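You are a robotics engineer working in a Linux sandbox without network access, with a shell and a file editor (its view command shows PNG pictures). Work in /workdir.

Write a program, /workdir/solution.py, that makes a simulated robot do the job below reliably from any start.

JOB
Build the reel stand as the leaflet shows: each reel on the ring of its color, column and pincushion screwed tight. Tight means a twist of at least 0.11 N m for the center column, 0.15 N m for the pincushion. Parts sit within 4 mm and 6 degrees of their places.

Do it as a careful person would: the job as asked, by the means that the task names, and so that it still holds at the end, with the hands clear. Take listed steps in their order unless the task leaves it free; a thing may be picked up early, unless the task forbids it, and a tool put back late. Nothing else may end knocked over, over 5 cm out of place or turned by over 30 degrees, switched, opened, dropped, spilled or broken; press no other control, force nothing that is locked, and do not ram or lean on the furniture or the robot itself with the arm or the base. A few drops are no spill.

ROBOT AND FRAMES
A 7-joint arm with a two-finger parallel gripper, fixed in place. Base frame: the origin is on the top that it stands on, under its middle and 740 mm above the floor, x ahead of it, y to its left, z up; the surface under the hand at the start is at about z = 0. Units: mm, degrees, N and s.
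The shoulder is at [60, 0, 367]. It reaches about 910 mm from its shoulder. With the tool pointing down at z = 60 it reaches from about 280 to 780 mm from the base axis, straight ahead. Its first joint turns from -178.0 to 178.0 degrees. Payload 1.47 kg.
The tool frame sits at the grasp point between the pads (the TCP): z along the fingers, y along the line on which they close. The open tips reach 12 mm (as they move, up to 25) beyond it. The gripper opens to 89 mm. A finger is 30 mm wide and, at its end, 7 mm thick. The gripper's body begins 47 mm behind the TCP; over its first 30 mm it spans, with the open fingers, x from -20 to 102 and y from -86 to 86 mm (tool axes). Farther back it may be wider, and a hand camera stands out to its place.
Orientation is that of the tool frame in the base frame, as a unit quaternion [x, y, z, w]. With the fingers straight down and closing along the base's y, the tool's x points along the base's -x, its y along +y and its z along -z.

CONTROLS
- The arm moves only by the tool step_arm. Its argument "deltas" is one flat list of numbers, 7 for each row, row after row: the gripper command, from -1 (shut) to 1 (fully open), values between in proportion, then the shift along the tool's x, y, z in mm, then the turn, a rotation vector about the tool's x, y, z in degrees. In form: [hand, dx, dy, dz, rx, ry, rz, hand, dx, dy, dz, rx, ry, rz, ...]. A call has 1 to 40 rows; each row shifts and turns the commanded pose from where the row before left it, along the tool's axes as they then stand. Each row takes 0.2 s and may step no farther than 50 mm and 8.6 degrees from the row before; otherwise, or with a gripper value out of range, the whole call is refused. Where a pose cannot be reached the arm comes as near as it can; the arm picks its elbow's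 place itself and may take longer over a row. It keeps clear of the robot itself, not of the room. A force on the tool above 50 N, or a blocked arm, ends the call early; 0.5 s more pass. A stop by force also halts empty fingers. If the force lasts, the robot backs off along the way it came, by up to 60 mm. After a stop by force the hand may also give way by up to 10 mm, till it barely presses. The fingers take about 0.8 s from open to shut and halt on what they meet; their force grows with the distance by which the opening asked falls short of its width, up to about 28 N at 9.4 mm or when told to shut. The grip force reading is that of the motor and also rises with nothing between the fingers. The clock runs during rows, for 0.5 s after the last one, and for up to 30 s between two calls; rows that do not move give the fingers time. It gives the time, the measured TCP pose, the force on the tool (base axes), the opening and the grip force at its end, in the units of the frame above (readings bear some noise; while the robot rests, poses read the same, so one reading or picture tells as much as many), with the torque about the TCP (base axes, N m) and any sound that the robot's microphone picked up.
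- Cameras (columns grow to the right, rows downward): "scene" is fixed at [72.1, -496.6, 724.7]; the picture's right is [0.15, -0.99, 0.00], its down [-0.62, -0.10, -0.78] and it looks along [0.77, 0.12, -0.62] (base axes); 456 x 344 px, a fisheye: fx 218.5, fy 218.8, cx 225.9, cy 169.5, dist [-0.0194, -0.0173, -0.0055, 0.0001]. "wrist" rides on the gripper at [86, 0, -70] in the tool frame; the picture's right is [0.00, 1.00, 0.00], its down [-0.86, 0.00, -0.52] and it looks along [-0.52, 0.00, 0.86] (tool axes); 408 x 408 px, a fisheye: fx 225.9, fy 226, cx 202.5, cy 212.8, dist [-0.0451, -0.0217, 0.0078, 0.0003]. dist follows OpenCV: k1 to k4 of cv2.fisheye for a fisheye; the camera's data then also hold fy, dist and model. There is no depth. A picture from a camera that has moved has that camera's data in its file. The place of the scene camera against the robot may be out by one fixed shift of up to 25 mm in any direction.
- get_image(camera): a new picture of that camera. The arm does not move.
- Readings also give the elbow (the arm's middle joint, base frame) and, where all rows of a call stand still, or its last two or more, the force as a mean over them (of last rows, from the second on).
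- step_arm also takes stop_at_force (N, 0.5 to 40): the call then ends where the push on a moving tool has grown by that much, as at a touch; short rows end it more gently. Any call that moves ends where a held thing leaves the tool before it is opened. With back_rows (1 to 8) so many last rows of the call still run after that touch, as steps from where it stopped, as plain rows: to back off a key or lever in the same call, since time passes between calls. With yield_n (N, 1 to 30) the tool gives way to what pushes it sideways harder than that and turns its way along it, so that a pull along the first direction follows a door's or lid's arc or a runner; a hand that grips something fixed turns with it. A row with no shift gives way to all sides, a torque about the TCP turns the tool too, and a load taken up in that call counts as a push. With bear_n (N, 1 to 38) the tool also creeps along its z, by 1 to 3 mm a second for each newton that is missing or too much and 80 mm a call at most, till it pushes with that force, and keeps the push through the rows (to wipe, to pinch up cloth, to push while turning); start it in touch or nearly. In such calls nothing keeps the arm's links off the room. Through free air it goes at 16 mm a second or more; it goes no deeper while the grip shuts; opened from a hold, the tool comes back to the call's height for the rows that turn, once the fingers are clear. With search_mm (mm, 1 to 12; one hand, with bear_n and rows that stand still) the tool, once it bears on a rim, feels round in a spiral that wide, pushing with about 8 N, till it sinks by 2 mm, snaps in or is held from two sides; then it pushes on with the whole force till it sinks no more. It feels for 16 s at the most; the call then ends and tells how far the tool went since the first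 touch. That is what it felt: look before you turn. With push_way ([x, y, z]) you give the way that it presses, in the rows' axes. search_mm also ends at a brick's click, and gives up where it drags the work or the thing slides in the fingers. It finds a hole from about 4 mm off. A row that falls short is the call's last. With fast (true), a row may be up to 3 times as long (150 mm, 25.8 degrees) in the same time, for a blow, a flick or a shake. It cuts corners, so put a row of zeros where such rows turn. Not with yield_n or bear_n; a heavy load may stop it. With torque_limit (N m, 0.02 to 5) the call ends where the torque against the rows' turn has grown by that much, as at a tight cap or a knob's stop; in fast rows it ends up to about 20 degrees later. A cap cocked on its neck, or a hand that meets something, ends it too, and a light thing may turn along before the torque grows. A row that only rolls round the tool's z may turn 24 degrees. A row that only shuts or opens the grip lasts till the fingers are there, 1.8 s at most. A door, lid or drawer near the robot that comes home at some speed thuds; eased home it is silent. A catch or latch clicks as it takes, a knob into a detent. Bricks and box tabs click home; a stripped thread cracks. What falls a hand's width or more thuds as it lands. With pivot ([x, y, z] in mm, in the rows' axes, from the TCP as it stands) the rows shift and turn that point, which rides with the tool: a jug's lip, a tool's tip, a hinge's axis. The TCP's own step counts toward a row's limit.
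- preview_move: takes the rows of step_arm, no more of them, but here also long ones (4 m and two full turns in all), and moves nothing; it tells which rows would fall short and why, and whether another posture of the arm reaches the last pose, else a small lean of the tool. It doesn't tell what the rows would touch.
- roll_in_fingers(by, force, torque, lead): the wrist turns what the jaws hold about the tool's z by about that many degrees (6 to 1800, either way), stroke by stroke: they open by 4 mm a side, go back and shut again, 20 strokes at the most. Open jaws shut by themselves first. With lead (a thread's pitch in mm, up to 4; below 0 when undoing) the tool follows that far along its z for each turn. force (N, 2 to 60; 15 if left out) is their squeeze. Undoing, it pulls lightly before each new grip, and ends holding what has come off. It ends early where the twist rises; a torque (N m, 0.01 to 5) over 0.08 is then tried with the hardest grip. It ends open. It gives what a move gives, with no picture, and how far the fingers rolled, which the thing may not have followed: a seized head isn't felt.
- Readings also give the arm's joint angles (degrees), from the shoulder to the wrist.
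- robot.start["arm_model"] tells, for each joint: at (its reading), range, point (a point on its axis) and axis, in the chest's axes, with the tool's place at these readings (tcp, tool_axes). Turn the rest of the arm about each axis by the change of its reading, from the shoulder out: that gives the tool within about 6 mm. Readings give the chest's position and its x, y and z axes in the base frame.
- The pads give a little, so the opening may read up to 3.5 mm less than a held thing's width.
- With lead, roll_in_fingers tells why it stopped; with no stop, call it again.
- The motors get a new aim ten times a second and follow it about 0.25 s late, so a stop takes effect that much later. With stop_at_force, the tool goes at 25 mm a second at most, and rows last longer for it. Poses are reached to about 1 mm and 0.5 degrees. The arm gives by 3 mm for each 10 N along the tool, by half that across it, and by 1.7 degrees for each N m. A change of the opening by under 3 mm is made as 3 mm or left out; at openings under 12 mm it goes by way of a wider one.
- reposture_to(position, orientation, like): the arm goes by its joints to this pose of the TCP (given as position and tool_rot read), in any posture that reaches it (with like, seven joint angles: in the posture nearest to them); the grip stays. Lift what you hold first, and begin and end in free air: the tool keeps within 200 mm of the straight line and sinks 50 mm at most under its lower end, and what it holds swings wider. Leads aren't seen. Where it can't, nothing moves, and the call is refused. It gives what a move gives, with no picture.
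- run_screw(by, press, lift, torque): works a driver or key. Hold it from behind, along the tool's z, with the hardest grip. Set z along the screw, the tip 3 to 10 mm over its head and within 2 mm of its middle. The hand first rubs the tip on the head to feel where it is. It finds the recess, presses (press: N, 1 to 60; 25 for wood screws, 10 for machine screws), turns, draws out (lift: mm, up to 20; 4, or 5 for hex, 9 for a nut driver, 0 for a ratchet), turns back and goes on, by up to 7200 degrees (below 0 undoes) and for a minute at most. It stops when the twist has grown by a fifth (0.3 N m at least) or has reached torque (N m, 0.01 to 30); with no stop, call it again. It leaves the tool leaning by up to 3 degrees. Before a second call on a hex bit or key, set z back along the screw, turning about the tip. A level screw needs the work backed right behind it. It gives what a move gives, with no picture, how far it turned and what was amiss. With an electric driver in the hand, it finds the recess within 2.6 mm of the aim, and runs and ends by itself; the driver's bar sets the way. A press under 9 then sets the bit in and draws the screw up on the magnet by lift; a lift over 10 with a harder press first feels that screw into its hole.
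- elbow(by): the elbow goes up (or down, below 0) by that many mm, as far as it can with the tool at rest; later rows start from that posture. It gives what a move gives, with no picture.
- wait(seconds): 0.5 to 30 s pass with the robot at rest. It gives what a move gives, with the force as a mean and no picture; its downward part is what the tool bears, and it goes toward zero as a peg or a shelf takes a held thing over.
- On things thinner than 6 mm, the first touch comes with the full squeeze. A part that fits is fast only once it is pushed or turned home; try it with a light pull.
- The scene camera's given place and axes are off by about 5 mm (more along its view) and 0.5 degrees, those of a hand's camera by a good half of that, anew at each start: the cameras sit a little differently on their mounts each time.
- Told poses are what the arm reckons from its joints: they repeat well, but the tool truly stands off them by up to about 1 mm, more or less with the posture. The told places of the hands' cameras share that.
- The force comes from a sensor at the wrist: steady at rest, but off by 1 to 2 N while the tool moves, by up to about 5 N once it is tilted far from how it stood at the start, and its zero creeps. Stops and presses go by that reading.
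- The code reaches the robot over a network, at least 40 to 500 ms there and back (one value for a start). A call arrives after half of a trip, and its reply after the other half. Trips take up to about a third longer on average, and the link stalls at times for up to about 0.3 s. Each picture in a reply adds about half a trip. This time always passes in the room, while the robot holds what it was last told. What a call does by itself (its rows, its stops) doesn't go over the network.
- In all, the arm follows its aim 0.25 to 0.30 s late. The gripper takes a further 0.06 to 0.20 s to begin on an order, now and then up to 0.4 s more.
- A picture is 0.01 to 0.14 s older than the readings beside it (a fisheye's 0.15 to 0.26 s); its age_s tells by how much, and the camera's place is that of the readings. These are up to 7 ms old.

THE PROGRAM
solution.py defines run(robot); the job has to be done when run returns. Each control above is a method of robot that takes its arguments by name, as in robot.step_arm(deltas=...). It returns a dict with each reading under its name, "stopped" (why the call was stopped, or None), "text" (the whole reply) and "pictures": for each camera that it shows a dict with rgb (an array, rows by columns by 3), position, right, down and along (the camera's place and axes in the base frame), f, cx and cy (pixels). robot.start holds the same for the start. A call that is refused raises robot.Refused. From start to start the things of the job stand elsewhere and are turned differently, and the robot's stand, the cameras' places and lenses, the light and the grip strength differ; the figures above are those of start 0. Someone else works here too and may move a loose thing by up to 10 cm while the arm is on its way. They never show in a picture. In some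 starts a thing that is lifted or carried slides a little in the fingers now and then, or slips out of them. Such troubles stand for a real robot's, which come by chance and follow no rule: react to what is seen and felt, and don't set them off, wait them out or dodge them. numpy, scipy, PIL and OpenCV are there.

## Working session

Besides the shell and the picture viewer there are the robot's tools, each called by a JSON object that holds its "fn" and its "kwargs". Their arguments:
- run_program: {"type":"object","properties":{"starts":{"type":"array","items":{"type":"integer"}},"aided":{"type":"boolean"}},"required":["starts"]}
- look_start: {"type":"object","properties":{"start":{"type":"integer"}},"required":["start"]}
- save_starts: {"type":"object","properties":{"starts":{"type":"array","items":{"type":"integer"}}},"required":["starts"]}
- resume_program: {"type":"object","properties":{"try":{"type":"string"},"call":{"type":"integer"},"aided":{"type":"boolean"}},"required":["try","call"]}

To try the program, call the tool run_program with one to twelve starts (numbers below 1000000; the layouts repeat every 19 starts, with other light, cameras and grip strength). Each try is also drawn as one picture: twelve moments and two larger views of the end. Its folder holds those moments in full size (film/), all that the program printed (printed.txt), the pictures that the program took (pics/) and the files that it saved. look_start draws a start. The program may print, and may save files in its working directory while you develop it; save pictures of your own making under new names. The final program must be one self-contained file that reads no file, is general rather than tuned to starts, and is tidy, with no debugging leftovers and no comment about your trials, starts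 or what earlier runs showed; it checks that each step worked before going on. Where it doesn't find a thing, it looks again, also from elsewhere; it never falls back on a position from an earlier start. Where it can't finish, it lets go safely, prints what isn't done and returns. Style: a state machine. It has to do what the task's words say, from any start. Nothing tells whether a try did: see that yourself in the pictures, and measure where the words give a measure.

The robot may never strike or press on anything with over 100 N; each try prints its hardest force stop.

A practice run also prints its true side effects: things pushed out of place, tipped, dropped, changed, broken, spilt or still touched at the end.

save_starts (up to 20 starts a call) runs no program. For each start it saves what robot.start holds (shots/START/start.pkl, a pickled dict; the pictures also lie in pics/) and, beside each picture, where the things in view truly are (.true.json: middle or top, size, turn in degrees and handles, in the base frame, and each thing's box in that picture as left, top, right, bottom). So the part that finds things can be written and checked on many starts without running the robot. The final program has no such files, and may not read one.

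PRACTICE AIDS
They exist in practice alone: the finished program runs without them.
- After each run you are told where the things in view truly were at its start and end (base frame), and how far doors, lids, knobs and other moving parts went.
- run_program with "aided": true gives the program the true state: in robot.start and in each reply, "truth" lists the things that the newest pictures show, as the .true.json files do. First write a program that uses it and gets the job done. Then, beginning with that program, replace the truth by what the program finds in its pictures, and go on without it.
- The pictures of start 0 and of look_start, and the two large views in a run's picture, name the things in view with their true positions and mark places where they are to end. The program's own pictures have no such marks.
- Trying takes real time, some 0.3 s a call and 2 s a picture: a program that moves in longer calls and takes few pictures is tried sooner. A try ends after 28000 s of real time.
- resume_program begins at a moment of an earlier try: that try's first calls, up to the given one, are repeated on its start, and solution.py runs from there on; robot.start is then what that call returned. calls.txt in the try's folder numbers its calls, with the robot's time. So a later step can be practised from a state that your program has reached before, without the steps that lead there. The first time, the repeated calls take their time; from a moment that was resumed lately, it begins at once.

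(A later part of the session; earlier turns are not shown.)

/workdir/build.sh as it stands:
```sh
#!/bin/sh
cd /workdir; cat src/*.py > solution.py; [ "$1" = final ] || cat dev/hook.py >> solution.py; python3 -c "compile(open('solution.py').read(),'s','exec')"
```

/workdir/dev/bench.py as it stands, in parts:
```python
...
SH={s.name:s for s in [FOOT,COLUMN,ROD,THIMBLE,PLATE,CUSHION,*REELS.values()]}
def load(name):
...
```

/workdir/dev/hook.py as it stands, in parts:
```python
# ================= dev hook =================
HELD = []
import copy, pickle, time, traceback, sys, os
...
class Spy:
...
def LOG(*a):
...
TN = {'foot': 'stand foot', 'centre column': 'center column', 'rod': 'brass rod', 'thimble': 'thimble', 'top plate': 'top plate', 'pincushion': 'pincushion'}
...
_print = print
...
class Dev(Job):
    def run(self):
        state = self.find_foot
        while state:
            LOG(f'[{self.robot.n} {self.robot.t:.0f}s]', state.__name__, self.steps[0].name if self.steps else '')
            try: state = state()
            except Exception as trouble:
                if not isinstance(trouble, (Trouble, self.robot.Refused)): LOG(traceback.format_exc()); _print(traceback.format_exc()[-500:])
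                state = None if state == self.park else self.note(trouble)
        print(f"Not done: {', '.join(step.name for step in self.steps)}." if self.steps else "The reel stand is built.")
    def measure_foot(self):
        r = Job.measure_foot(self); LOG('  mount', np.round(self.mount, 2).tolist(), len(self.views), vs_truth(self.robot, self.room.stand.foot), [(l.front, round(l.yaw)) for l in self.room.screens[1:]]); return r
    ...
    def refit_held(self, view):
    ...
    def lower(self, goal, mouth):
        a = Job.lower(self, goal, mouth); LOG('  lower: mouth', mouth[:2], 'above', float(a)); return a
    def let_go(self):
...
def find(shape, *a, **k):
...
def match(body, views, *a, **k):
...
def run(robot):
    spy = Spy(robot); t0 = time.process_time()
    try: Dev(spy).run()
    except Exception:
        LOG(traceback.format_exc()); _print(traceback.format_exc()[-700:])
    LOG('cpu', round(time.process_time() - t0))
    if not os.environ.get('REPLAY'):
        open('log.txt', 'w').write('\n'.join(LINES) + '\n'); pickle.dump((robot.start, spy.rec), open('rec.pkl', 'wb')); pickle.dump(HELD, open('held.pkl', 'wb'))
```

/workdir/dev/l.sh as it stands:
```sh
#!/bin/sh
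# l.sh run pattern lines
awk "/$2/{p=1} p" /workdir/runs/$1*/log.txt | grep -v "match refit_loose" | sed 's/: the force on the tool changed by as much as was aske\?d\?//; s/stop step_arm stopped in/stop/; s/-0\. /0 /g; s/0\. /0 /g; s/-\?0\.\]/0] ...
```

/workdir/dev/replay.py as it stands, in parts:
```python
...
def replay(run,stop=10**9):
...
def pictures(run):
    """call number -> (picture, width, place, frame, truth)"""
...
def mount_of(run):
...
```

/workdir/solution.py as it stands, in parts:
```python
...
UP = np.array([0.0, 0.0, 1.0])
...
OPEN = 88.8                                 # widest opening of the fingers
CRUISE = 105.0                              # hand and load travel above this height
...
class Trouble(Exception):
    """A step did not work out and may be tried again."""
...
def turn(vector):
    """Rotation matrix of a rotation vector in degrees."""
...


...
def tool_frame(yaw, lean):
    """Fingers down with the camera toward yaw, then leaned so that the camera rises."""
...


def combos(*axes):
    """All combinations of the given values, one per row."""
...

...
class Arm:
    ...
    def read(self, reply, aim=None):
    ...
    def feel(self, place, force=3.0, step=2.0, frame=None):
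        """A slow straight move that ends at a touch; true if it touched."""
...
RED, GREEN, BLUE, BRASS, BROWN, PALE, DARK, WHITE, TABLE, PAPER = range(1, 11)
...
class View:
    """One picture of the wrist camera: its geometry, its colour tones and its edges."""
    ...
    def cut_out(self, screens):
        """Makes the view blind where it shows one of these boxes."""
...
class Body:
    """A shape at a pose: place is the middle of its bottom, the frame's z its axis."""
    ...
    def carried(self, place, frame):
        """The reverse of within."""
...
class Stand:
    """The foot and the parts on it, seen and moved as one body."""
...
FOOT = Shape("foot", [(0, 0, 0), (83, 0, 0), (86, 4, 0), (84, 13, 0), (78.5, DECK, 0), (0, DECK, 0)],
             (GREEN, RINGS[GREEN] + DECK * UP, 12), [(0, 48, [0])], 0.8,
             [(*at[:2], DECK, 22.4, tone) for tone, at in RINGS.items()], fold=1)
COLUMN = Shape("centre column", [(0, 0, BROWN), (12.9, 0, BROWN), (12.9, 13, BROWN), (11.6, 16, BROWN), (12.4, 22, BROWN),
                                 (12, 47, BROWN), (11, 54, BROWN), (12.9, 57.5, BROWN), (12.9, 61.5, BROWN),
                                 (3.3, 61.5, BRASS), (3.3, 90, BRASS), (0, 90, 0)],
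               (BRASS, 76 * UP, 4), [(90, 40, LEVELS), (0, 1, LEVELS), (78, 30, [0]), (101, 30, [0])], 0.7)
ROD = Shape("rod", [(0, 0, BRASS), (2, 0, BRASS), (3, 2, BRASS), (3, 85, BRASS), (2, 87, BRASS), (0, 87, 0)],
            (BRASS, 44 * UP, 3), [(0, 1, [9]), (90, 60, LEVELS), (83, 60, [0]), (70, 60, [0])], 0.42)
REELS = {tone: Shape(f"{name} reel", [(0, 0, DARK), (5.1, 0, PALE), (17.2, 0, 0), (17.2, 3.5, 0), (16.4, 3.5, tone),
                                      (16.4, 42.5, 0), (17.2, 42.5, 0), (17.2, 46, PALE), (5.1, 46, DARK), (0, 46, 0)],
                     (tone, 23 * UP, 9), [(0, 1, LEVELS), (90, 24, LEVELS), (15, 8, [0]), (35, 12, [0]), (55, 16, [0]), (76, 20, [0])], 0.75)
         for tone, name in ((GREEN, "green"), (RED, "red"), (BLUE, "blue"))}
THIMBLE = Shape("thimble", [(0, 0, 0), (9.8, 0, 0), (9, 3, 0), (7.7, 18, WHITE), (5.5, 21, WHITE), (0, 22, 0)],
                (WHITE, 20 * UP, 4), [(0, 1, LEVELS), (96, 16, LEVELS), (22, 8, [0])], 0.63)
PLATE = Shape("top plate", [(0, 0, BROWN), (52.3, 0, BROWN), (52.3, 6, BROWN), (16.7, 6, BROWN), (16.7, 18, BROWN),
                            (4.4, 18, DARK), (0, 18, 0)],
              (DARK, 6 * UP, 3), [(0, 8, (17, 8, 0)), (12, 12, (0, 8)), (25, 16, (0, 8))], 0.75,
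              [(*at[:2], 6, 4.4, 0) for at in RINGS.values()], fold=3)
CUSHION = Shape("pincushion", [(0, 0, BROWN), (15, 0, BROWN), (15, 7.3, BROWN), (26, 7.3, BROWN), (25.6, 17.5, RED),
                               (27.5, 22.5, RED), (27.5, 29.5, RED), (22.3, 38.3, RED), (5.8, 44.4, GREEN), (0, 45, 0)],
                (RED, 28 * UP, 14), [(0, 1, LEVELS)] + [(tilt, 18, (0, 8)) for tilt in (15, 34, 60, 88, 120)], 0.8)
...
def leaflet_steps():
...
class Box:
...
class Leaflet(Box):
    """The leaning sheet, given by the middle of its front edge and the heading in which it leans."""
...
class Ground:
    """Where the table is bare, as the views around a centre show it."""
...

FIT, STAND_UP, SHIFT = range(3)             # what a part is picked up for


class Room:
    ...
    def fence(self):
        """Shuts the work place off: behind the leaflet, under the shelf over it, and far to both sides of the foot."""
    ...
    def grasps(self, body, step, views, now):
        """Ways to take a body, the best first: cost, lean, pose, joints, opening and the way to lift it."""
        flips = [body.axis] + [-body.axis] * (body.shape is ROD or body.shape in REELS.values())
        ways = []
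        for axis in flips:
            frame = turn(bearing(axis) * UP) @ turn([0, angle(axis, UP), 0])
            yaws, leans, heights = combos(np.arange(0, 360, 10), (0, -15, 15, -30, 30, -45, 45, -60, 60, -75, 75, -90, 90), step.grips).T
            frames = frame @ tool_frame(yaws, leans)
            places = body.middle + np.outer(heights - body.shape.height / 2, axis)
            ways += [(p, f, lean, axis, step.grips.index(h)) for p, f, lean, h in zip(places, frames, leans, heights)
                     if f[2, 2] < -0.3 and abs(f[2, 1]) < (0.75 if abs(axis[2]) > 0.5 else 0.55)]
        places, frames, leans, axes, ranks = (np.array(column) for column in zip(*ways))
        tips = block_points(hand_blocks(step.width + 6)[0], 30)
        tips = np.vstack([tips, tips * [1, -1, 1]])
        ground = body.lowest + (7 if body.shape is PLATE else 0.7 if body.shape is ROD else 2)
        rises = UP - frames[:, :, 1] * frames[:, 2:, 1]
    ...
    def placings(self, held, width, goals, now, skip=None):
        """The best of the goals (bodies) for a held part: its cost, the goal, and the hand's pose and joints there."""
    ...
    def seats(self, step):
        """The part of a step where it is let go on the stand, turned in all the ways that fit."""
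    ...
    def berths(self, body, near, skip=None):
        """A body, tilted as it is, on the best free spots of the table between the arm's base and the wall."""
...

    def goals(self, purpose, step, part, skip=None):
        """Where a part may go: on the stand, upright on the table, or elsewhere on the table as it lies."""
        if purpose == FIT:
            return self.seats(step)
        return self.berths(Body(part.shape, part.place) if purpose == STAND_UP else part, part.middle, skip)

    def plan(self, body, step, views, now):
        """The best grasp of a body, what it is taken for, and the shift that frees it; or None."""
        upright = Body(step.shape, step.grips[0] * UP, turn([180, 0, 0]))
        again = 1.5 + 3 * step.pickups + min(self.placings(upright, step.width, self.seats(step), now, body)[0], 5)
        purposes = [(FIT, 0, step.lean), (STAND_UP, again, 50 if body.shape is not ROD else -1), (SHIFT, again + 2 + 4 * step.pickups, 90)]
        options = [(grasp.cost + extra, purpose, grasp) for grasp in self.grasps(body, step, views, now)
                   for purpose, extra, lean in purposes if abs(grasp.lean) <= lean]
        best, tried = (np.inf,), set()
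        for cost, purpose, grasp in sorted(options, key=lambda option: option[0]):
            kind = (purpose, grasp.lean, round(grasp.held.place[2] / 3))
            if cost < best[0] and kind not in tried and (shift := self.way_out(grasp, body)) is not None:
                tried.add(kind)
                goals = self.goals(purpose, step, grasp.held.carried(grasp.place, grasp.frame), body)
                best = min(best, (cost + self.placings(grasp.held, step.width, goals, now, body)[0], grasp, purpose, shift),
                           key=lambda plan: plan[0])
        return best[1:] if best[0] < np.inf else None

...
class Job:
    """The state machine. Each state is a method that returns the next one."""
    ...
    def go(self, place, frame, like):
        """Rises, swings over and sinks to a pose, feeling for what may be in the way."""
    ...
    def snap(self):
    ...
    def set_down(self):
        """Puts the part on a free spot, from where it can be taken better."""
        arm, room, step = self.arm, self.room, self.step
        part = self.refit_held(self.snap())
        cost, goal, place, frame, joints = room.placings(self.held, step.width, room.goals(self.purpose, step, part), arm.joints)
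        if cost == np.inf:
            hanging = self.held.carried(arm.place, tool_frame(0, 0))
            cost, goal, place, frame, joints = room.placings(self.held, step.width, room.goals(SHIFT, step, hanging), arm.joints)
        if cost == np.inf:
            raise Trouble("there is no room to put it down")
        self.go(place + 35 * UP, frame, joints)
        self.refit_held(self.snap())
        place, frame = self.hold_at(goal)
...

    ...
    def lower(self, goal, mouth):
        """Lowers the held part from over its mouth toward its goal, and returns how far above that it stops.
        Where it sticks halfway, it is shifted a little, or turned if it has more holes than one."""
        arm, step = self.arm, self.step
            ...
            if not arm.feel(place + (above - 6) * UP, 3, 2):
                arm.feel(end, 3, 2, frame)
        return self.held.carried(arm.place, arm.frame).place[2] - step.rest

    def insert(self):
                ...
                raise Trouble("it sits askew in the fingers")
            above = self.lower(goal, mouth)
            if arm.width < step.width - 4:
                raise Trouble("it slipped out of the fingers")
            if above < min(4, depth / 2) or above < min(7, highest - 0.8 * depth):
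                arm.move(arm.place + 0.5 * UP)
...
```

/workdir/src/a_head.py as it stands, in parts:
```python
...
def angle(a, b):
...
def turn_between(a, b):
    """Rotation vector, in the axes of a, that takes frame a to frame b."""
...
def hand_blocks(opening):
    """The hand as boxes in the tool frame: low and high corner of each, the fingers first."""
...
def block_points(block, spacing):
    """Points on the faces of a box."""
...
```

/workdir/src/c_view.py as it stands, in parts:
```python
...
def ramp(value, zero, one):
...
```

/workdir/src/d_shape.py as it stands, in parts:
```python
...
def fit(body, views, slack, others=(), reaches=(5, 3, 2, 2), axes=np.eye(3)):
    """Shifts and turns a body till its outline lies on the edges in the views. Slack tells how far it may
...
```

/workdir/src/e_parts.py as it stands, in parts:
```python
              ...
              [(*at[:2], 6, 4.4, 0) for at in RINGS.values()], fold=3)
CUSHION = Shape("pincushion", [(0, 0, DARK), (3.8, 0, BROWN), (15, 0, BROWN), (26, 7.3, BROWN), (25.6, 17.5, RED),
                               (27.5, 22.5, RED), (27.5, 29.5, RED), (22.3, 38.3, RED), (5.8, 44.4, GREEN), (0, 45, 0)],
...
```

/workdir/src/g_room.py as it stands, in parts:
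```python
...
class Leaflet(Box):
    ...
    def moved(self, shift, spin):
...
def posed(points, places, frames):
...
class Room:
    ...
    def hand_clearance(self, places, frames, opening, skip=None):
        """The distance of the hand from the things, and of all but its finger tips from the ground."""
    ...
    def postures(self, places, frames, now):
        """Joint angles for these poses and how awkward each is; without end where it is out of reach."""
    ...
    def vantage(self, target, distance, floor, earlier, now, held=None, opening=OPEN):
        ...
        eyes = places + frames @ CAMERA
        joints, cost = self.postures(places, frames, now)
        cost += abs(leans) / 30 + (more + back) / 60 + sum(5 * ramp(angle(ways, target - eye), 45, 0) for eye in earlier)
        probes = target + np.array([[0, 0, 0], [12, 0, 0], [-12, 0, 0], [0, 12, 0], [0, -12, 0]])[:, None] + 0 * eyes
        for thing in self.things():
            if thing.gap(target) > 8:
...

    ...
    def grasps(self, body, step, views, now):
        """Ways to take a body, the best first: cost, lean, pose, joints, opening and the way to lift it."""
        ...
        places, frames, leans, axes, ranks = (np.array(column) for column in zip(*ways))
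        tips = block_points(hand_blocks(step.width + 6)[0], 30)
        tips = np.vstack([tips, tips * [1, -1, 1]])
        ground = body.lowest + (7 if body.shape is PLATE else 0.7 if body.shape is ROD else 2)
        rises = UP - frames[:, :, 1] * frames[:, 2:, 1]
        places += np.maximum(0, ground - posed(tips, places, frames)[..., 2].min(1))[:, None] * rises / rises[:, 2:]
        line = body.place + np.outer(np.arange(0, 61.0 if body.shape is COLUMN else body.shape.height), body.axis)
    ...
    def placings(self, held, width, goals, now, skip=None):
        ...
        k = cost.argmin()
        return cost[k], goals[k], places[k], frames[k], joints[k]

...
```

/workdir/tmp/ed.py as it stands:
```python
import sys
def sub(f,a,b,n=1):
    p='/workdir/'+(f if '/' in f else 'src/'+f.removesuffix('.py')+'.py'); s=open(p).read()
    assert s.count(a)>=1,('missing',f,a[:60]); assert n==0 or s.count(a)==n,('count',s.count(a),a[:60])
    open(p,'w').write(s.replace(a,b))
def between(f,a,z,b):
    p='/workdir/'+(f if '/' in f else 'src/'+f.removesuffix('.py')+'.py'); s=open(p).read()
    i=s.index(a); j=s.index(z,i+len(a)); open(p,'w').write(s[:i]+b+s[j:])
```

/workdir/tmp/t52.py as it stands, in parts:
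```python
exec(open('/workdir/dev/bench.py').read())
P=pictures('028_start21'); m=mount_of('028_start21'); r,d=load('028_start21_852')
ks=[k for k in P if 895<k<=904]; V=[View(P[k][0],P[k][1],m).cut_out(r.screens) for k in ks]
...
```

View /workdir/tmp/m.png

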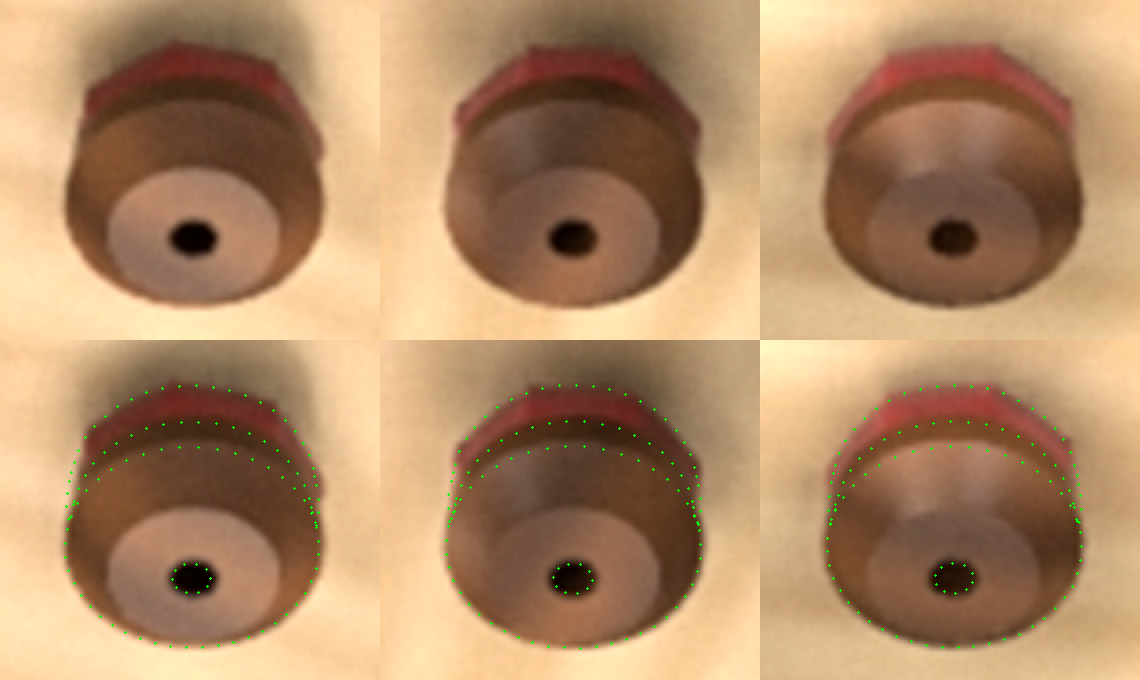

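```bash
cd /workdir; export OMP_NUM_THREADS=1 OPENBLAS_NUM_THREADS=1; cd tmp; cat > e2.py <<'E'
from ed import *
sub('e_parts','''(15, 0, BROWN), (26, 7.3, BROWN), (25.6, 17.5, RED),''','''(15, 0, BROWN), (26.3, 7.6, BROWN), (25.8, 17.5, RED),''')
sub('g_room','''            yaws, leans, heights = combos(np.arange(0, 360, 10), (0, -15, 15, -30, 30, -45, 45, -60, 60, -75, 75, -90, 90), step.grips).T
''','''            widest = 150 if body.tilt > OVERTURNED and len(flips) == 1 else 90
            yaws, leans, heights = combos(np.arange(0, 360, 10), sorted(range(-widest, widest + 1, 15), key=abs), step.grips).T
''')
sub('g_room','''FIT, STAND_UP, SHIFT = range(3)             # what a part is picked up for
''','''FIT, STAND_UP, SHIFT = range(3)             # what a part is picked up for
OVERTURNED = 110                            # a part tilted more than this is laid on its side first
''')
between('g_room','    def goals(','    def plan(','''    def goals(self, purpose, step, held, place, frame, skip=None):
        """Where a held part may go: on the stand, upright on the table, or elsewhere on the table as it lies."""
        if purpose == FIT:
            return self.seats(step)
        part = Body(held.shape, place) if purpose == STAND_UP else held.carried(place, frame)
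        if part.tilt > OVERTURNED:
            part = min((held.carried(place, tool_frame(0, lean)) for lean in range(-70, 71, 2)), key=lambda body: abs(body.tilt - 86))
        return self.berths(part, place, skip)

''')
sub('g_room','again + 2 + 4 * step.pickups, 90)]','again + 2 + 4 * step.pickups, 180)]')
sub('g_room','self.goals(purpose, step, grasp.held.carried(grasp.place, grasp.frame), body)','self.goals(purpose, step, grasp.held, grasp.place, grasp.frame, body)')
between('h_job','        part = self.refit_held(self.snap())\n        cost, goal, place','        self.go(place + 35 * UP','''        self.refit_held(self.snap())
        for purpose, frame in ((self.purpose, arm.frame), (SHIFT, tool_frame(0, 0))):
            goals = room.goals(purpose, step, self.held, arm.place, frame)
            cost, goal, place, frame, joints = room.placings(self.held, step.width, goals, arm.joints)
            if cost < np.inf:
                break
        else:
            raise Trouble("there is no room to put it down")
''')
sub('h_job','''            above = self.lower(goal, mouth)
            if arm.width < step.width - 4:
                raise Trouble("it slipped out of the fingers")
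''','''            self.lower(goal, mouth)
            above = self.refit_held(self.snap()).place[2] - step.rest
''')
sub('h_job','''toward its goal, and returns how far above that it stops.
        Where it sticks halfway, it is shifted a little, or turned if it has more holes than one."""''','''toward its goal. Where it sticks halfway, it is shifted
        a little, or turned if it has more holes than one."""''')
sub('h_job','''                arm.feel(end, 3, 2, frame)
        return self.held.carried(arm.place, arm.frame).place[2] - step.rest
''','''                arm.feel(end, 3, 2, frame)
''')
sub('dev/hook.py','''a = Job.lower(self, goal, mouth); LOG('  lower: mouth', mouth[:2], 'above', float(a)); return a''','''Job.lower(self, goal, mouth); LOG('  lower: mouth', mouth[:2], 'above', float(self.held.carried(self.arm.place, self.arm.frame).place[2] - self.step.rest))''')
sub('dev/hook.py','''    def run(self):
        state = self.find_foot
''','''    def run(self):
        state = self.resumed() if RESUME else self.find_foot
''')
sub('dev/hook.py','''    def measure_foot(self):''','''    def resumed(self):
        d, r = RESUME, self.room; SH = {s.name: s for s in [FOOT, COLUMN, ROD, THIMBLE, PLATE, CUSHION, *REELS.values()]}; B = lambda t: Body(SH[t[0]], t[1], t[2])
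        r.stand = Stand([B(t) for t in d['stand']]); r.loose = [B(t) for t in d['loose']] + [B(t) for t in d.get('extra', [])]
        r.leaflet = Leaflet(*d['leaflet']); r.rack = d['rack'] and Box(*d['rack']); r.ground = Ground.__new__(Ground); r.ground.__dict__.update(d['ground']); r.fence()
        self.mount, self.floor, self.steps = d['mount'], CRUISE, self.steps[-d['left']:]; LOG('  mount', np.round(self.mount, 2).tolist())
        self.arm.hand = float(np.clip(2 * self.arm.width / OPEN - 1, -1, 1))
        if 'prepare' in d: exec(d['prepare'], globals(), dict(self=self))
        return self.begin_step
    def measure_foot(self):''')
sub('dev/hook.py','''    spy = Spy(robot); t0''','''    if RESUME: robot.start.update(arm_model=RESUME['model'], pictures={'scene': {'position': RESUME['cam']}})
    spy = Spy(robot); t0''')
sub('dev/hook.py','''HELD = []''','''HELD = []; RESUME = None''')
E
python3 e2.py; cat > ../dev/resume.py <<'E'
"""resume.py ROOM [python that edits d]: dev build that starts from a dumped room."""
import sys,os,pickle,base64,zlib,numpy as np
d=pickle.load(open(f'/workdir/dev/rooms/{sys.argv[1]}.pkl','rb'))
if len(sys.argv)>2: exec(sys.argv[2])
os.system('/workdir/build.sh')
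open('/workdir/solution.py','a').write('\nimport base64,zlib\nRESUME = pickle.loads(zlib.decompress(base64.b64decode(%r)))\n'%base64.b64encode(zlib.compress(pickle.dumps(d))))
E
cat > t53.py <<'E'
exec(open('/workdir/dev/bench.py').read())
P=pictures('028_start21'); m=mount_of('028_start21'); r,d=load('028_start21_852'); S=leaflet_steps()
ks=[k for k in P if 895<k<=904]; V=[View(P[k][0],P[k][1],m).cut_out(r.screens) for k in ks]
for step,b in ((S[-1],find(CUSHION,V,np.array([266,218,28.]),130)[0][1]),(S[7],Body(THIMBLE,[266,218,22],turn([180,0,0]))),(S[7],Body(THIMBLE,[500,300,22],turn([180,0,0])))):
    r.loose=[b]; t=time.time(); p=r.plan(b,step,V,d['joints'])
    if not p: _print('none'); continue
    g,pur,_=p; _print(g.lean,g.cost,g.place,g.frame[:,2],g.held.middle,pur,time.time()-t)
    c,goal,pl,fr,j=r.placings(g.held,step.width,r.goals(pur,step,g.held,g.place,g.frame,b),d['joints'],b); _print(c,goal.middle,goal.tilt,fr[:,2],j)
    r.loose=[goal]; g,pur,_=r.plan(goal,step,V,j); _print(' then',g.lean,g.cost,g.frame[:,2],g.held.middle,pur)
E
python3 t53.py
```

```text
-120.0 14.008436740478668 [266.  218.5  26.2] [-0.7  0.5 -0.5] [-3.7 -0.   2.3] 2 1.4084136486053467
0.6138819678231191 [389.8 364.6  27.4] 85.99999998508717 [-0.4 -0.4 -0.8] [47.1 59.6  1.1 77.  -1.  77.4  0.6]
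 then -30.0 4.241521719902429 [ 0.6  0.6 -0.6] [2.8 0.  4.8] 1
none
none
```

```bash
cd /workdir/tmp; export OMP_NUM_THREADS=1 OPENBLAS_NUM_THREADS=1; cat > t54.py <<'E'
exec(open('/workdir/dev/bench.py').read())
P=pictures('028_start21'); m=mount_of('028_start21'); r,d=load('028_start21_852'); S=leaflet_steps()
ks=[k for k in P if 895<k<=904]; V=[View(P[k][0],P[k][1],m).cut_out(r.screens) for k in ks]
step=S[7]; b=Body(THIMBLE,[500,300,22],turn([180,0,0])); r.loose=[b]
G=r.grasps(b,step,V,d['joints']); _print(len(G)); seen=set()
for g in G:
    if g.lean in seen: continue
    seen.add(g.lean); goals=r.goals(SHIFT,step,g.held,g.place,g.frame,b); fr=np.array([x.frame@g.held.frame.T for x in goals]); pl=np.array([x.place for x in goals])-fr@g.held.place
    _print(g.lean,round(g.cost,1),g.place,g.held.middle,goals[0].tilt,pl[0],fr[0][:,2],r.hand_clearance(pl,fr,step.width+9,b).max(),np.isfinite(r.postures(pl,fr,d['joints'])[1]).sum())
E
python3 t54.py
```

```text
428
150.0 7.4 [500.  300.   31.1] [10.   0.  17.4] 86.13775820290776 [505.1 377.6   9.1] [-0.7 -0.6 -0.4] -24.90227586783574 24
-150.0 7.6 [500.  300.   31.1] [-10.1   0.   17.4] 85.9101048895487 [505.1 377.6   9.1] [-0.7 -0.6 -0.4] -61.907207668786654 32
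-135.0 8.0 [500.  300.   30.2] [-13.6   0.   13.6] 86.91010118121334 [504.5 377.    9.4] [-0.6 -0.5 -0.7] -32.12216112522354 41
-120.0 10.4 [500.  300.   27.4] [-14.3   0.    8.2] 85.91010488954868 [502.3 375.2   9.4] [-0.4 -0.4 -0.8] -3.6768752569470458 60
```

```bash
cd /workdir/tmp; export OMP_NUM_THREADS=1 OPENBLAS_NUM_THREADS=1; cat > e3.py <<'E'
from ed import *
sub('g_room','''        tips = block_points(hand_blocks(step.width + 6)[0], 30)
        tips = np.vstack([tips, tips * [1, -1, 1]])
''','')
sub('g_room','''ground - posed(tips, places, frames)[..., 2].min(1))[:, None]''','''ground - tip_heights(places, frames, step.width + 6))[:, None]''')
sub('g_room','''FIT, STAND_UP, SHIFT = range(3) ''','''def tip_heights(places, frames, opening):
    """The height of the lowest corner of the finger tips, for each pose of the hand."""
    tips = np.vstack([block_points(block, 30) for block in hand_blocks(opening)[[0, 4]]])
    return posed(tips, places, frames)[..., 2].min(1)


FIT, STAND_UP, SHIFT = range(3) ''')
sub('g_room','''        joints, cost = self.postures(places, frames, now)
        gaps = self.hand_clearance(places, frames, width + 9, skip)
        cost = np.where(gaps > 0, cost + 2.5 * ramp(gaps, 12, 0), np.inf)
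''','''        falls = np.maximum(0, -tip_heights(places, frames, width))
        places += np.outer(falls, UP)
        joints, cost = self.postures(places, frames, now)
        gaps = self.hand_clearance(places, frames, width + 9, skip)
        cost = np.where(gaps > 0, cost + 2.5 * ramp(gaps, 12, 0) + falls / 2, np.inf)
''')
sub('g_room','return cost[k], goals[k], places[k]','return cost[k], goals[k].moved(falls[k] * UP), places[k]')
E
python3 e3.py; python3 t53.py; python3 ../dev/resume.py 028_start21_852
```

```text
-120.0 14.008436740478668 [266.  218.5  26.2] [-0.7  0.5 -0.5] [-3.7 -0.   2.3] 2 1.3965017795562744
0.6138819678231191 [389.8 364.6  27.4] 85.99999998508717 [-0.4 -0.4 -0.8] [47.1 59.6  1.1 77.  -1.  77.4  0.6]
 then -30.0 4.241521719902429 [ 0.6  0.6 -0.6] [2.8 0.  4.8] 1
-120.0 15.973802321926165 [266.  218.   27.4] [-0.9  0.2 -0.5] [-14.2  -0.    8.2] 2 1.2970476150512695
10.508413679329212 [389.8 364.6  30.3] 85.96879376444687 [-0.4 -0.4 -0.8] [47.2 61.9  1.1 72.3 -1.  79.9  0.4]
 then -45.0 6.285595493588553 [ 0.4  0.5 -0.8] [ 1.1  0.  27.6] 0
-120.0 10.387020235843734 [500.  300.   27.4] [ 0.7  0.4 -0.5] [-14.3   0.    8.2] 2 1.4245634078979492
10.511940481113918 [389.8 364.6  30.3] 85.91010488954868 [-0.4 -0.4 -0.8] [47.1 61.9  1.1 72.3 -0.9 79.9  0.6]
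 then -45.0 6.283669213576781 [ 0.4  0.5 -0.8] [ 1.2  0.  27.6] 0
```

{"fn": "resume_program", "kwargs": {"try": "028_start21", "call": 852, "aided": true}}

```text
start 21: the program ran to its end; ended at 1945 s after 231 calls; force stops 0; side effects: none; picture: runs/030_start21/film.png
truly, at the start (base frame, mm): brass rod middle [523.0, 127.0, 52.0], turned 45.0 degrees; cotton reel middle [513.0, 246.0, 23.0], turned 37.0 degrees; brass rod middle [488.0, 92.0, 52.0], turned 45.0 degrees; cotton reel middle [318.0, 102.0, 23.0], turned 134.0 degrees; brass rod middle [453.0, 56.0, 52.0], turned 45.0 degrees; cotton reel middle [572.0, 203.0, 23.0], turned 173.0 degrees; top plate middle [105.0, -245.0, 26.0], turned -132.0 degrees; thimble middle [86.0, -159.0, 19.0], turned 48.0 degrees; center column middle [241.0, -294.0, 13.0], turned 126.0 degrees; pincushion middle [150.0, -129.0, 31.0], turned 48.0 degrees; reel board middle [460.0, 120.0, 16.0], turned -135.0 degrees; stand foot middle [290.0, -35.0, 21.0], turned -135.0 degrees; small neck band middle [635.0, 69.0, 2.0], its own corners [[554.0, 37.0, 1.0], [600.0, -10.0, 1.0], [603.0, -11.0, 2.0], [555.0, 35.0, 3.0]], 56% lying open; stand leaflet middle [307.0, -398.0, 133.0], turned -131.0 degrees
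truly, at the end (base frame, mm): cotton reel middle [300.0, 4.0, 49.0], turned 102.0 degrees; brass rod middle [300.0, 4.0, 54.0], turned 41.0 degrees; cotton reel middle [319.0, -65.0, 49.0], turned 0.0 degrees; cotton reel middle [251.0, -47.0, 49.0], turned 139.0 degrees; top plate middle [290.0, -36.0, 95.0], turned -14.0 degrees; thimble middle [243.0, 10.0, 37.0], turned -85.0 degrees; pincushion middle [289.0, -36.0, 127.0], turned 21.0 degrees; stand foot middle [289.0, -36.0, 21.0], turned -135.0 degrees; reel board middle [460.0, 120.0, 16.0], turned -135.0 degrees; top parts board middle [136.0, -211.0, 9.0], turned -132.0 degrees; small neck band middle [635.0, 69.0, 2.0], its own corners [[554.0, 37.0, 1.0], [600.0, -10.0, 1.0], [603.0, -11.0, 2.0], [555.0, 35.0, 3.0]], 56% lying open
The reel stand is built.
```

```bash
cd /workdir; dev/l.sh 030_start21 "begin_step" 90 | grep -v "^ stand"
```

```text
[0 0s] begin_step pincushion
[0 0s] locate pincushion
[0 0s] seek pincushion
 find pincushion [(0.59, [-95, -312, 22], 0), (0.55, [-41, -347, 30], 33), (0.23, [-8, -272, 49], 0)]
[12 1425s] locate pincushion
 find pincushion [(0.4, [-99, -311, 23], 117), (0.38, [-182, -362, 25], 123), (0.36, [-81, -338, 36], 80)]
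[22 1447s] locate pincushion
[22 1447s] seek pincushion
 find pincushion [(0.4, [-118, -303, 34], 121), (0.35, [-87, -330, 40], 56), (0.35, [-122, -426, 39], 127)]
[31 1467s] locate pincushion
[31 1467s] seek pincushion
 find pincushion [(0.82, [266, 218, 22], 178), (0.42, [270, 14, 28], 122), (0.21, [268, -95, 27], 120)]
[45 1497s] locate pincushion
 find pincushion [(0.89, [266, 219, 22], 178)]
[54 1514s] pick pincushion
 part [265.8 218.5 21.9] T[-0.2 -0.5 -1.1] tilt 178/180
 match pick pincushion 0.57
 held [-3.7 0 2.5] 120.40 w 54.70 purpose 2 [ 0 36. 15. 137. 46. 58. -164.]
[67 1540s] set_down pincushion
 inhand [ 0 0 0] [0 0 0] m 0.56 T[ 0.1 0.6 -0.6] tilt 178/180
 inhand [ 0 0 0] [0 0 0] m 0.54 T[-0.6 -0.3 0.2] tilt 87/87
 stop row 20 [392.8 367.9 27.4] [0.1 0.4 0.4] [-0.1, 0.07, 0.01] 54.70
 letgo [404.7 381.1 27. ] [46. 60 2. 77. -2. 77. 1.]
[82 1566s] locate pincushion
 find pincushion [(0.82, [390, 364, 27], 88), (0.06, [441, 371, 49], 0), (0.05, [399, 308, 23], 0)]
[96 1585s] pick pincushion
 part [389.8 363.5 27.4] T[-1.2 -0.5 0.4] tilt 88/88
 match pick pincushion 0.90
 held [-1.1 0 7.6] 30.00 w 55.60 purpose 1 [ 90 68. -35. 143. 7. -74. 30]
[110 1612s] set_down pincushion
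 inhand [ 1.5 0 0 ] [0 0 0] m 0.88 T[-0.7 -0.2 0.7] tilt 88/88
 inhand [0 0 0] [0 0 0] m 0.92 T[-0.2 1.9 0.5] tilt 0/0
 stop row 19 [290.5 287.8 30.1] [0.1 0.6 0.7] [-0.1, 0.04, 0.01] 55.60
 letgo [289.2 284.5 0.9] [ 54. 37. 1. 120 -11. 52. -7.]
[126 1638s] locate pincushion
 find pincushion [(1.0, [289, 283, 23], 0)]
[140 1658s] pick pincushion
 part [288.7 283.1 22.5] T[-0.3 0.1 -0.5] tilt 0/0
 match pick pincushion 0.94
 held [-0.8 0 6.5] 0.10 w 55.30 purpose 0 [ 48. 18. 2. 150 -4. 12. -81.]
[152 1680s] insert pincushion
 inhand [0 0 0] [0 0 0] m 0.93 T[0 0.4 0 ] tilt 0/0
 inhand [0 0 0] [0 0 0] m 0.89 T[-0.7 0.3 -0.5] tilt 0/0
 stop row 10 [290 -35.2 140.7] [-0.4 0.7 -0.2] [-0.05, -0.04, 0.0] 55.30
 lower: mouth [0 0] above 0.20
 inhand [0 0 0] [0 0 0] m 0.90 T[0.2 0.5 0.2] tilt 0/0
[165 1698s] screw pincushion
 fingers rolled: 120.0
 fingers rolled: 360.0
 fingers rolled: 360.0
 fingers rolled: 360.0
 fingers rolled: 360.0
 fingers rolled: 360.0
 stop roll_in_fingers the twist at the wrist rose to the torque asked for [289.4 -35.4 136.1] [ 0 0.7 -0.3] [-0.09, 0.02, 0.0] 68.00
 fingers rolled: 204.0
[193 1896s] tighten pincushion
 letgo [-26. -23. 24. 176. 20 27. 104.]
[205 1911s] check pincushion
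 match check pincushion 0.95
## pincushion: in place, 1.1 mm and 0.3 degrees off, tightened with 0.30 N m
[213 1921s] begin_step 
[213 1921s] review 
 match review green reel 0.72
 match review red reel 0.82
 match review blue reel 0.76
 match review thimble 0.64
 match review top plate 0.65
 match review pincushion 0.91
[230 1942s] park 
## The reel stand is built.
cpu 45
```

```bash
cd /workdir/tmp; export OMP_NUM_THREADS=1 OPENBLAS_NUM_THREADS=1; cat > t55.py <<'E'
exec(open('/workdir/dev/replay.py').read())
for run in ['028_start21','028_start0','028_start16','028_start18','028_start28','028_start3','027_start12','027_start1','027_start14']:
    P=pictures(run); H=pickle.load(open(f'/workdir/runs/{run}/held.pkl','rb')); out=[]
    for nm,sh in (('pincushion',CUSHION),('centre column',COLUMN)):
        X=[x for x in H if x[1]==nm and x[0]<1000 and angle(x[3][:,2],-UP)<5][:3]
        for x in X:
            p=P[x[0]]; v=View(p[0],p[1],x[4]); b=Body(sh,x[2],x[3]).carried(p[2],p[3]); t=[t for t in p[4] or [] if t['name']==TN[nm]]
            f=b
            for _ in range(2): f=fit(f,[v],[0.3,0.1,0.3,0.05,1.0,0.01],(),(3,2,2),p[3])
            out.append(f"{nm[:3]} t{t[0]['tilt'] if t else '?'} r{(turn_between(np.eye(3),f.frame@b.frame.T)@p[3])[1]:.1f} x{((f.place-b.place)@p[3])[0]:.1f} z{((f.place-b.place)@p[3])[2]:.1f} m{match(f,[v])[0]-match(b,[v])[0]:.2f};")
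    _print(run,*out)
E
python3 t55.py
```

```text
028_start21 pin t2 r-0.3 x-0.2 z-0.6 m-0.00; pin t3 r-0.4 x-0.4 z-0.8 m0.01; pin t2 r-0.4 x-0.5 z-0.9 m0.02; cen t1 r0.8 x0.6 z-0.1 m-0.00; cen t1 r-0.3 x0.0 z0.2 m0.03; cen t0 r-0.2 x0.2 z0.2 m0.02;
028_start0 pin t0 r-0.3 x0.0 z-0.2 m-0.00; pin t0 r-0.5 x-0.2 z-0.2 m-0.00; cen t0 r-1.2 x-0.7 z0.4 m0.06; cen t0 r-0.5 x-0.9 z-0.5 m0.02;
028_start16 cen t0 r-1.4 x-0.7 z0.5 m0.07; cen t0 r-1.1 x-1.0 z-0.2 m0.02;
028_start18 pin t0 r-0.2 x0.4 z0.1 m0.04; pin t0 r0.4 x-0.3 z-0.6 m0.05; cen t0 r-0.9 x-0.2 z0.7 m0.06; cen t0 r-0.3 x-0.4 z-0.1 m-0.00;
028_start28 pin t1 r1.1 x0.5 z-0.2 m0.01; pin t1 r-0.1 x0.0 z-0.3 m0.01; cen t0 r-1.2 x-0.5 z0.6 m0.10; cen t0 r-0.6 x-0.3 z0.2 m0.03;
028_start3 pin t0 r2.8 x1.0 z-0.1 m0.03; pin t0 r2.1 x0.8 z-0.2 m0.02; cen t0 r-1.5 x-0.7 z0.6 m0.09; cen t1 r-1.3 x-1.1 z-0.2 m0.03;
027_start12 pin t0 r0.1 x0.2 z-0.4 m-0.00; pin t0 r-0.0 x0.1 z-0.4 m0.01; pin t0 r0.1 x-0.1 z-0.5 m0.01; cen t0 r-1.2 x-0.5 z0.5 m0.06; cen t0 r-0.8 x-0.1 z0.6 m0.05;Traceback (most recent call last):
  File "/workdir/tmp/t55.py", line 7, in <module>
    p=P[x[0]]; v=View(p[0],p[1],x[4]); b=Body(sh,x[2],x[3]).carried(p[2],p[3]); t=[t for t in p[4] or [] if t['name']==TN[nm]]
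      ~^^^^^^
KeyError: 687
```

```bash
cd /workdir; ./build.sh
```

```text
(no output)
```

{"fn": "run_program", "kwargs": {"starts": [59,61,62,63,64,65], "aided": true}}

```text
start 59: the program ran to its end; ended at 1681 s after 934 calls; force stops 0; side effects: none; picture: runs/031_start59/film.png
truly, at the start (base frame, mm): brass rod middle [523.0, 127.0, 52.0], turned 45.0 degrees; cotton reel middle [513.0, 246.0, 23.0], turned 37.0 degrees; brass rod middle [488.0, 92.0, 52.0], turned 45.0 degrees; cotton reel middle [318.0, 102.0, 23.0], turned 134.0 degrees; brass rod middle [453.0, 56.0, 52.0], turned 45.0 degrees; cotton reel middle [572.0, 203.0, 23.0], turned 173.0 degrees; top plate middle [105.0, -245.0, 26.0], turned -132.0 degrees; thimble middle [86.0, -159.0, 19.0], turned 48.0 degrees; center column middle [241.0, -294.0, 13.0], turned 126.0 degrees; pincushion middle [150.0, -129.0, 31.0], turned 48.0 degrees; stand foot middle [290.0, -35.0, 21.0], turned -135.0 degrees; reel board middle [460.0, 120.0, 16.0], turned -135.0 degrees; small neck band middle [635.0, 69.0, 2.0], its own corners [[554.0, 37.0, 1.0], [600.0, -10.0, 1.0], [603.0, -11.0, 2.0], [555.0, 35.0, 3.0]], 56% lying open
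truly, at the end (base frame, mm): cotton reel middle [301.0, 7.0, 49.0], turned 71.0 degrees; brass rod middle [302.0, 6.0, 54.0], turned 39.0 degrees; cotton reel middle [320.0, -63.0, 49.0], turned 30.0 degrees; cotton reel middle [252.0, -43.0, 49.0], turned 139.0 degrees; top plate middle [291.0, -33.0, 95.0], turned -16.0 degrees; thimble middle [245.0, 12.0, 37.0], turned -114.0 degrees; pincushion middle [291.0, -34.0, 127.0], turned -88.0 degrees; stand foot middle [291.0, -34.0, 21.0], turned -136.0 degrees; reel board middle [460.0, 120.0, 16.0], turned -135.0 degrees; top parts board middle [136.0, -211.0, 9.0], turned -132.0 degrees; small neck band middle [635.0, 69.0, 2.0], its own corners [[554.0, 37.0, 1.0], [600.0, -10.0, 1.0], [603.0, -11.0, 2.0], [555.0, 35.0, 3.0]], 56% lying open; stand leaflet middle [307.0, -398.0, 133.0], turned -131.0 degrees
The reel stand is built.

start 61: the program ran to its end; ended at 1396 s after 840 calls; force stops 0; side effects: none; picture: runs/031_start61/film.png
truly, at the start (base frame, mm): brass rod middle [618.0, -338.0, 52.0], turned -1.0 degrees; cotton reel middle [601.0, -181.0, 23.0], turned 60.0 degrees; brass rod middle [568.0, -337.0, 52.0], turned -1.0 degrees; cotton reel middle [456.0, -268.0, 23.0], turned -23.0 degrees; brass rod middle [518.0, -337.0, 52.0], turned -1.0 degrees; cotton reel middle [693.0, -283.0, 17.0], turned 98.0 degrees; top plate middle [56.0, -296.0, 26.0], turned -178.0 degrees; thimble middle [104.0, -223.0, 19.0], turned 2.0 degrees; center column middle [158.0, -410.0, 13.0], turned -63.0 degrees; pincushion middle [170.0, -248.0, 31.0], turned 2.0 degrees; stand leaflet middle [125.0, -539.0, 133.0], turned -180.0 degrees; top parts board middle [101.0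, -295.0, 9.0], turned -178.0 degrees; stand foot middle [330.0, -280.0, 21.0], turned 180.0 degrees
truly, at the end (base frame, mm): cotton reel middle [365.0, -258.0, 49.0], turned -171.0 degrees; cotton reel middle [293.0, -260.0, 49.0], turned -46.0 degrees; top plate middle [329.0, -279.0, 95.0], turned 180.0 degrees; thimble middle [330.0, -215.0, 37.0], turned 133.0 degrees; center column middle [329.0, -280.0, 71.0], turned -139.0 degrees; pincushion middle [329.0, -280.0, 127.0], turned -26.0 degrees; stand foot middle [329.0, -280.0, 21.0], turned 180.0 degrees; top parts board middle [101.0, -294.0, 9.0], turned -178.0 degrees; stand leaflet middle [125.0, -539.0, 133.0], turned -180.0 degrees; reel board middle [569.0, -297.0, 16.0], turned 179.0 degrees
The reel stand is built.

start 62: the program ran to its end; ended at 1626 s after 958 calls; force stops 0; side effects: none; picture: runs/031_start62/film.png
truly, at the start (base frame, mm): brass rod middle [559.0, 92.0, 52.0], turned 45.0 degrees; cotton reel middle [418.0, 141.0, 27.0], turned 162.0 degrees; brass rod middle [523.0, 56.0, 52.0], turned 45.0 degrees; cotton reel middle [625.0, 46.0, 19.0], turned -127.0 degrees; brass rod middle [488.0, 21.0, 52.0], turned 45.0 degrees; cotton reel middle [585.0, 188.0, 23.0], turned 85.0 degrees; top plate middle [138.0, -286.0, 26.0], turned -135.0 degrees; thimble middle [122.0, -200.0, 19.0], turned 45.0 degrees; center column middle [231.0, -381.0, 13.0], turned -70.0 degrees; pincushion middle [187.0, -173.0, 31.0], turned 45.0 degrees; stand leaflet middle [340.0, -437.0, 133.0], turned -135.0 degrees; top parts board middle [170.0, -255.0, 9.0], turned -135.0 degrees; stand foot middle [325.0, -71.0, 21.0], turned -135.0 degrees
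truly, at the end (base frame, mm): brass rod middle [366.0, -53.0, 54.0], turned 121.0 degrees; cotton reel middle [366.0, -54.0, 49.0], turned -131.0 degrees; cotton reel middle [327.0, -113.0, 49.0], turned -133.0 degrees; cotton reel middle [296.0, -50.0, 49.0], turned -51.0 degrees; top plate middle [329.0, -71.0, 95.0], turned 177.0 degrees; thimble middle [333.0, -7.0, 37.0], turned -130.0 degrees; center column middle [329.0, -71.0, 71.0], turned -7.0 degrees; pincushion middle [329.0, -71.0, 127.0], turned 24.0 degrees; stand foot middle [329.0, -71.0, 21.0], turned 176.0 degrees; reel board middle [495.0, 85.0, 16.0], turned -135.0 degrees; top parts board middle [170.0, -255.0, 9.0], turned -135.0 degrees; small neck band middle [671.0, 33.0, 2.0], its own corners [[590.0, 1.0, 1.0], [636.0, -46.0, 1.0], [639.0, -47.0, 2.0], [591.0, -1.0, 3.0]], 55% lying open; stand leaflet middle [340.0, -437.0, 133.0], turned -135.0 degrees
The reel stand is built.

start 63: the program ran to its end; ended at 1224 s after 730 calls; force stops 0; side effects: none; picture: runs/031_start63/film.png
truly, at the start (base frame, mm): brass rod middle [660.0, -330.0, 52.0], turned 0.0 degrees; cotton reel middle [748.0, -171.0, 23.0], turned 149.0 degrees; brass rod middle [610.0, -330.0, 52.0], turned 0.0 degrees; cotton reel middle [527.0, -196.0, 23.0], turned 165.0 degrees; brass rod middle [560.0, -330.0, 52.0], turned 0.0 degrees; cotton reel middle [748.0, -276.0, 23.0], turned -179.0 degrees; top plate middle [92.0, -287.0, 26.0], turned 179.0 degrees; thimble middle [142.0, -216.0, 19.0], turned -1.0 degrees; center column middle [221.0, -413.0, 13.0], turned -74.0 degrees; pincushion middle [207.0, -243.0, 31.0], turned -1.0 degrees; stand foot middle [380.0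, -280.0, 21.0], turned 180.0 degrees; reel board middle [610.0, -290.0, 16.0], turned 180.0 degrees; small neck band middle [697.0, -450.0, 2.0], its own corners [[618.0, -415.0, 1.0], [617.0, -481.0, 1.0], [618.0, -484.0, 2.0], [618.0, -418.0, 3.0]], 56% lying open
truly, at the end (base frame, mm): cotton reel middle [380.0, -320.0, 49.0], turned 26.0 degrees; cotton reel middle [343.0, -260.0, 49.0], turned 170.0 degrees; top plate middle [378.0, -279.0, 95.0], turned 179.0 degrees; thimble middle [379.0, -214.0, 37.0], turned 110.0 degrees; pincushion middle [379.0, -280.0, 127.0], turned -51.0 degrees; stand foot middle [379.0, -280.0, 21.0], turned 180.0 degrees; top parts board middle [137.0, -287.0, 9.0], turned 179.0 degrees; reel board middle [610.0, -290.0, 16.0], turned 180.0 degrees; stand leaflet middle [194.0, -556.0, 133.0], turned 177.0 degrees
The reel stand is built.

start 64: the program ran to its end; ended at 1302 s after 816 calls; force stops 0; side effects: none; picture: runs/031_start64/film.png
truly, at the start (base frame, mm): brass rod middle [638.0, 157.0, 52.0], turned 49.0 degrees; cotton reel middle [492.0, 226.0, 23.0], turned 15.0 degrees; brass rod middle [605.0, 120.0, 52.0], turned 49.0 degrees; cotton reel middle [444.0, 94.0, 27.0], turned -108.0 degrees; brass rod middle [572.0, 82.0, 52.0], turned 49.0 degrees; cotton reel middle [557.0, 309.0, 23.0], turned 83.0 degrees; top plate middle [209.0, -216.0, 26.0], turned -135.0 degrees; thimble middle [193.0, -129.0, 19.0], turned 45.0 degrees; center column middle [259.0, -302.0, 20.0], turned -126.0 degrees; pincushion middle [258.0, -103.0, 31.0], turned 45.0 degrees; stand foot middle [396.0, 0.0, 21.0], turned -135.0 degrees; reel board middle [575.0, 146.0, 16.0], turned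 -131.0 degrees; small neck band middle [741.0, 104.0, 2.0], its own corners [[660.0, 73.0, 1.0], [706.0, 25.0, 1.0], [709.0, 24.0, 2.0], [661.0, 70.0, 3.0]], 56% lying open
truly, at the end (base frame, mm): cotton reel middle [405.0, 40.0, 49.0], turned 142.0 degrees; top plate middle [396.0, -1.0, 95.0], turned -135.0 degrees; thimble middle [350.0, 47.0, 37.0], turned 174.0 degrees; pincushion middle [396.0, 0.0, 127.0], turned 109.0 degrees; stand foot middle [396.0, 0.0, 21.0], turned -135.0 degrees; reel board middle [575.0, 146.0, 16.0], turned -131.0 degrees; top parts board middle [240.0, -184.0, 9.0], turned -135.0 degrees; stand leaflet middle [439.0, -342.0, 133.0], turned -133.0 degrees; small neck band middle [741.0, 104.0, 2.0], its own corners [[660.0, 73.0, 1.0], [706.0, 25.0, 1.0], [709.0, 24.0, 2.0], [661.0, 70.0, 3.0]], 56% lying open
The reel stand is built.

start 65: the program ran to its end; ended at 1267 s after 797 calls; force stops 0; side effects: none; picture: runs/031_start65/film.png
truly, at the start (base frame, mm): brass rod middle [654.0, -333.0, 52.0], turned 2.0 degrees; cotton reel middle [704.0, -184.0, 23.0], turned 28.0 degrees; brass rod middle [604.0, -335.0, 52.0], turned 2.0 degrees; cotton reel middle [552.0, -197.0, 23.0], turned 149.0 degrees; brass rod middle [554.0, -337.0, 52.0], turned 2.0 degrees; cotton reel middle [732.0, -305.0, 17.0], turned 103.0 degrees; top plate middle [95.0, -306.0, 26.0], turned -178.0 degrees; thimble middle [142.0, -233.0, 19.0], turned 2.0 degrees; center column middle [194.0, -341.0, 21.0], turned -98.0 degrees; pincushion middle [208.0, -257.0, 31.0], turned 2.0 degrees; stand leaflet middle [139.0, -517.0, 133.0], turned 180.0 degrees; stand foot middle [380.0, -280.0, 21.0], turned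 180.0 degrees; top parts board middle [140.0, -305.0, 9.0], turned -178.0 degrees; reel board middle [603.0, -295.0, 16.0], turned -178.0 degrees
truly, at the end (base frame, mm): cotton reel middle [414.0, -258.0, 49.0], turned -23.0 degrees; brass rod middle [415.0, -259.0, 54.0], turned -15.0 degrees; cotton reel middle [343.0, -260.0, 49.0], turned -162.0 degrees; top plate middle [378.0, -280.0, 95.0], turned 178.0 degrees; thimble middle [380.0, -215.0, 37.0], turned 62.0 degrees; center column middle [379.0, -280.0, 71.0], turned -107.0 degrees; pincushion middle [379.0, -280.0, 127.0], turned -32.0 degrees; stand foot middle [379.0, -280.0, 21.0], turned 180.0 degrees; reel board middle [603.0, -295.0, 16.0], turned -178.0 degrees; top parts board middle [140.0, -305.0, 9.0], turned -178.0 degrees; stand leaflet middle [139.0, -517.0, 133.0], turned 180.0 degrees; small neck band middle [697.0, -450.0, 2.0], its own corners [[618.0, -415.0, 1.0], [617.0, -481.0, 1.0], [618.0, -484.0, 2.0], [618.0, -418.0, 3.0]], 56% lying open
The reel stand is built.
```

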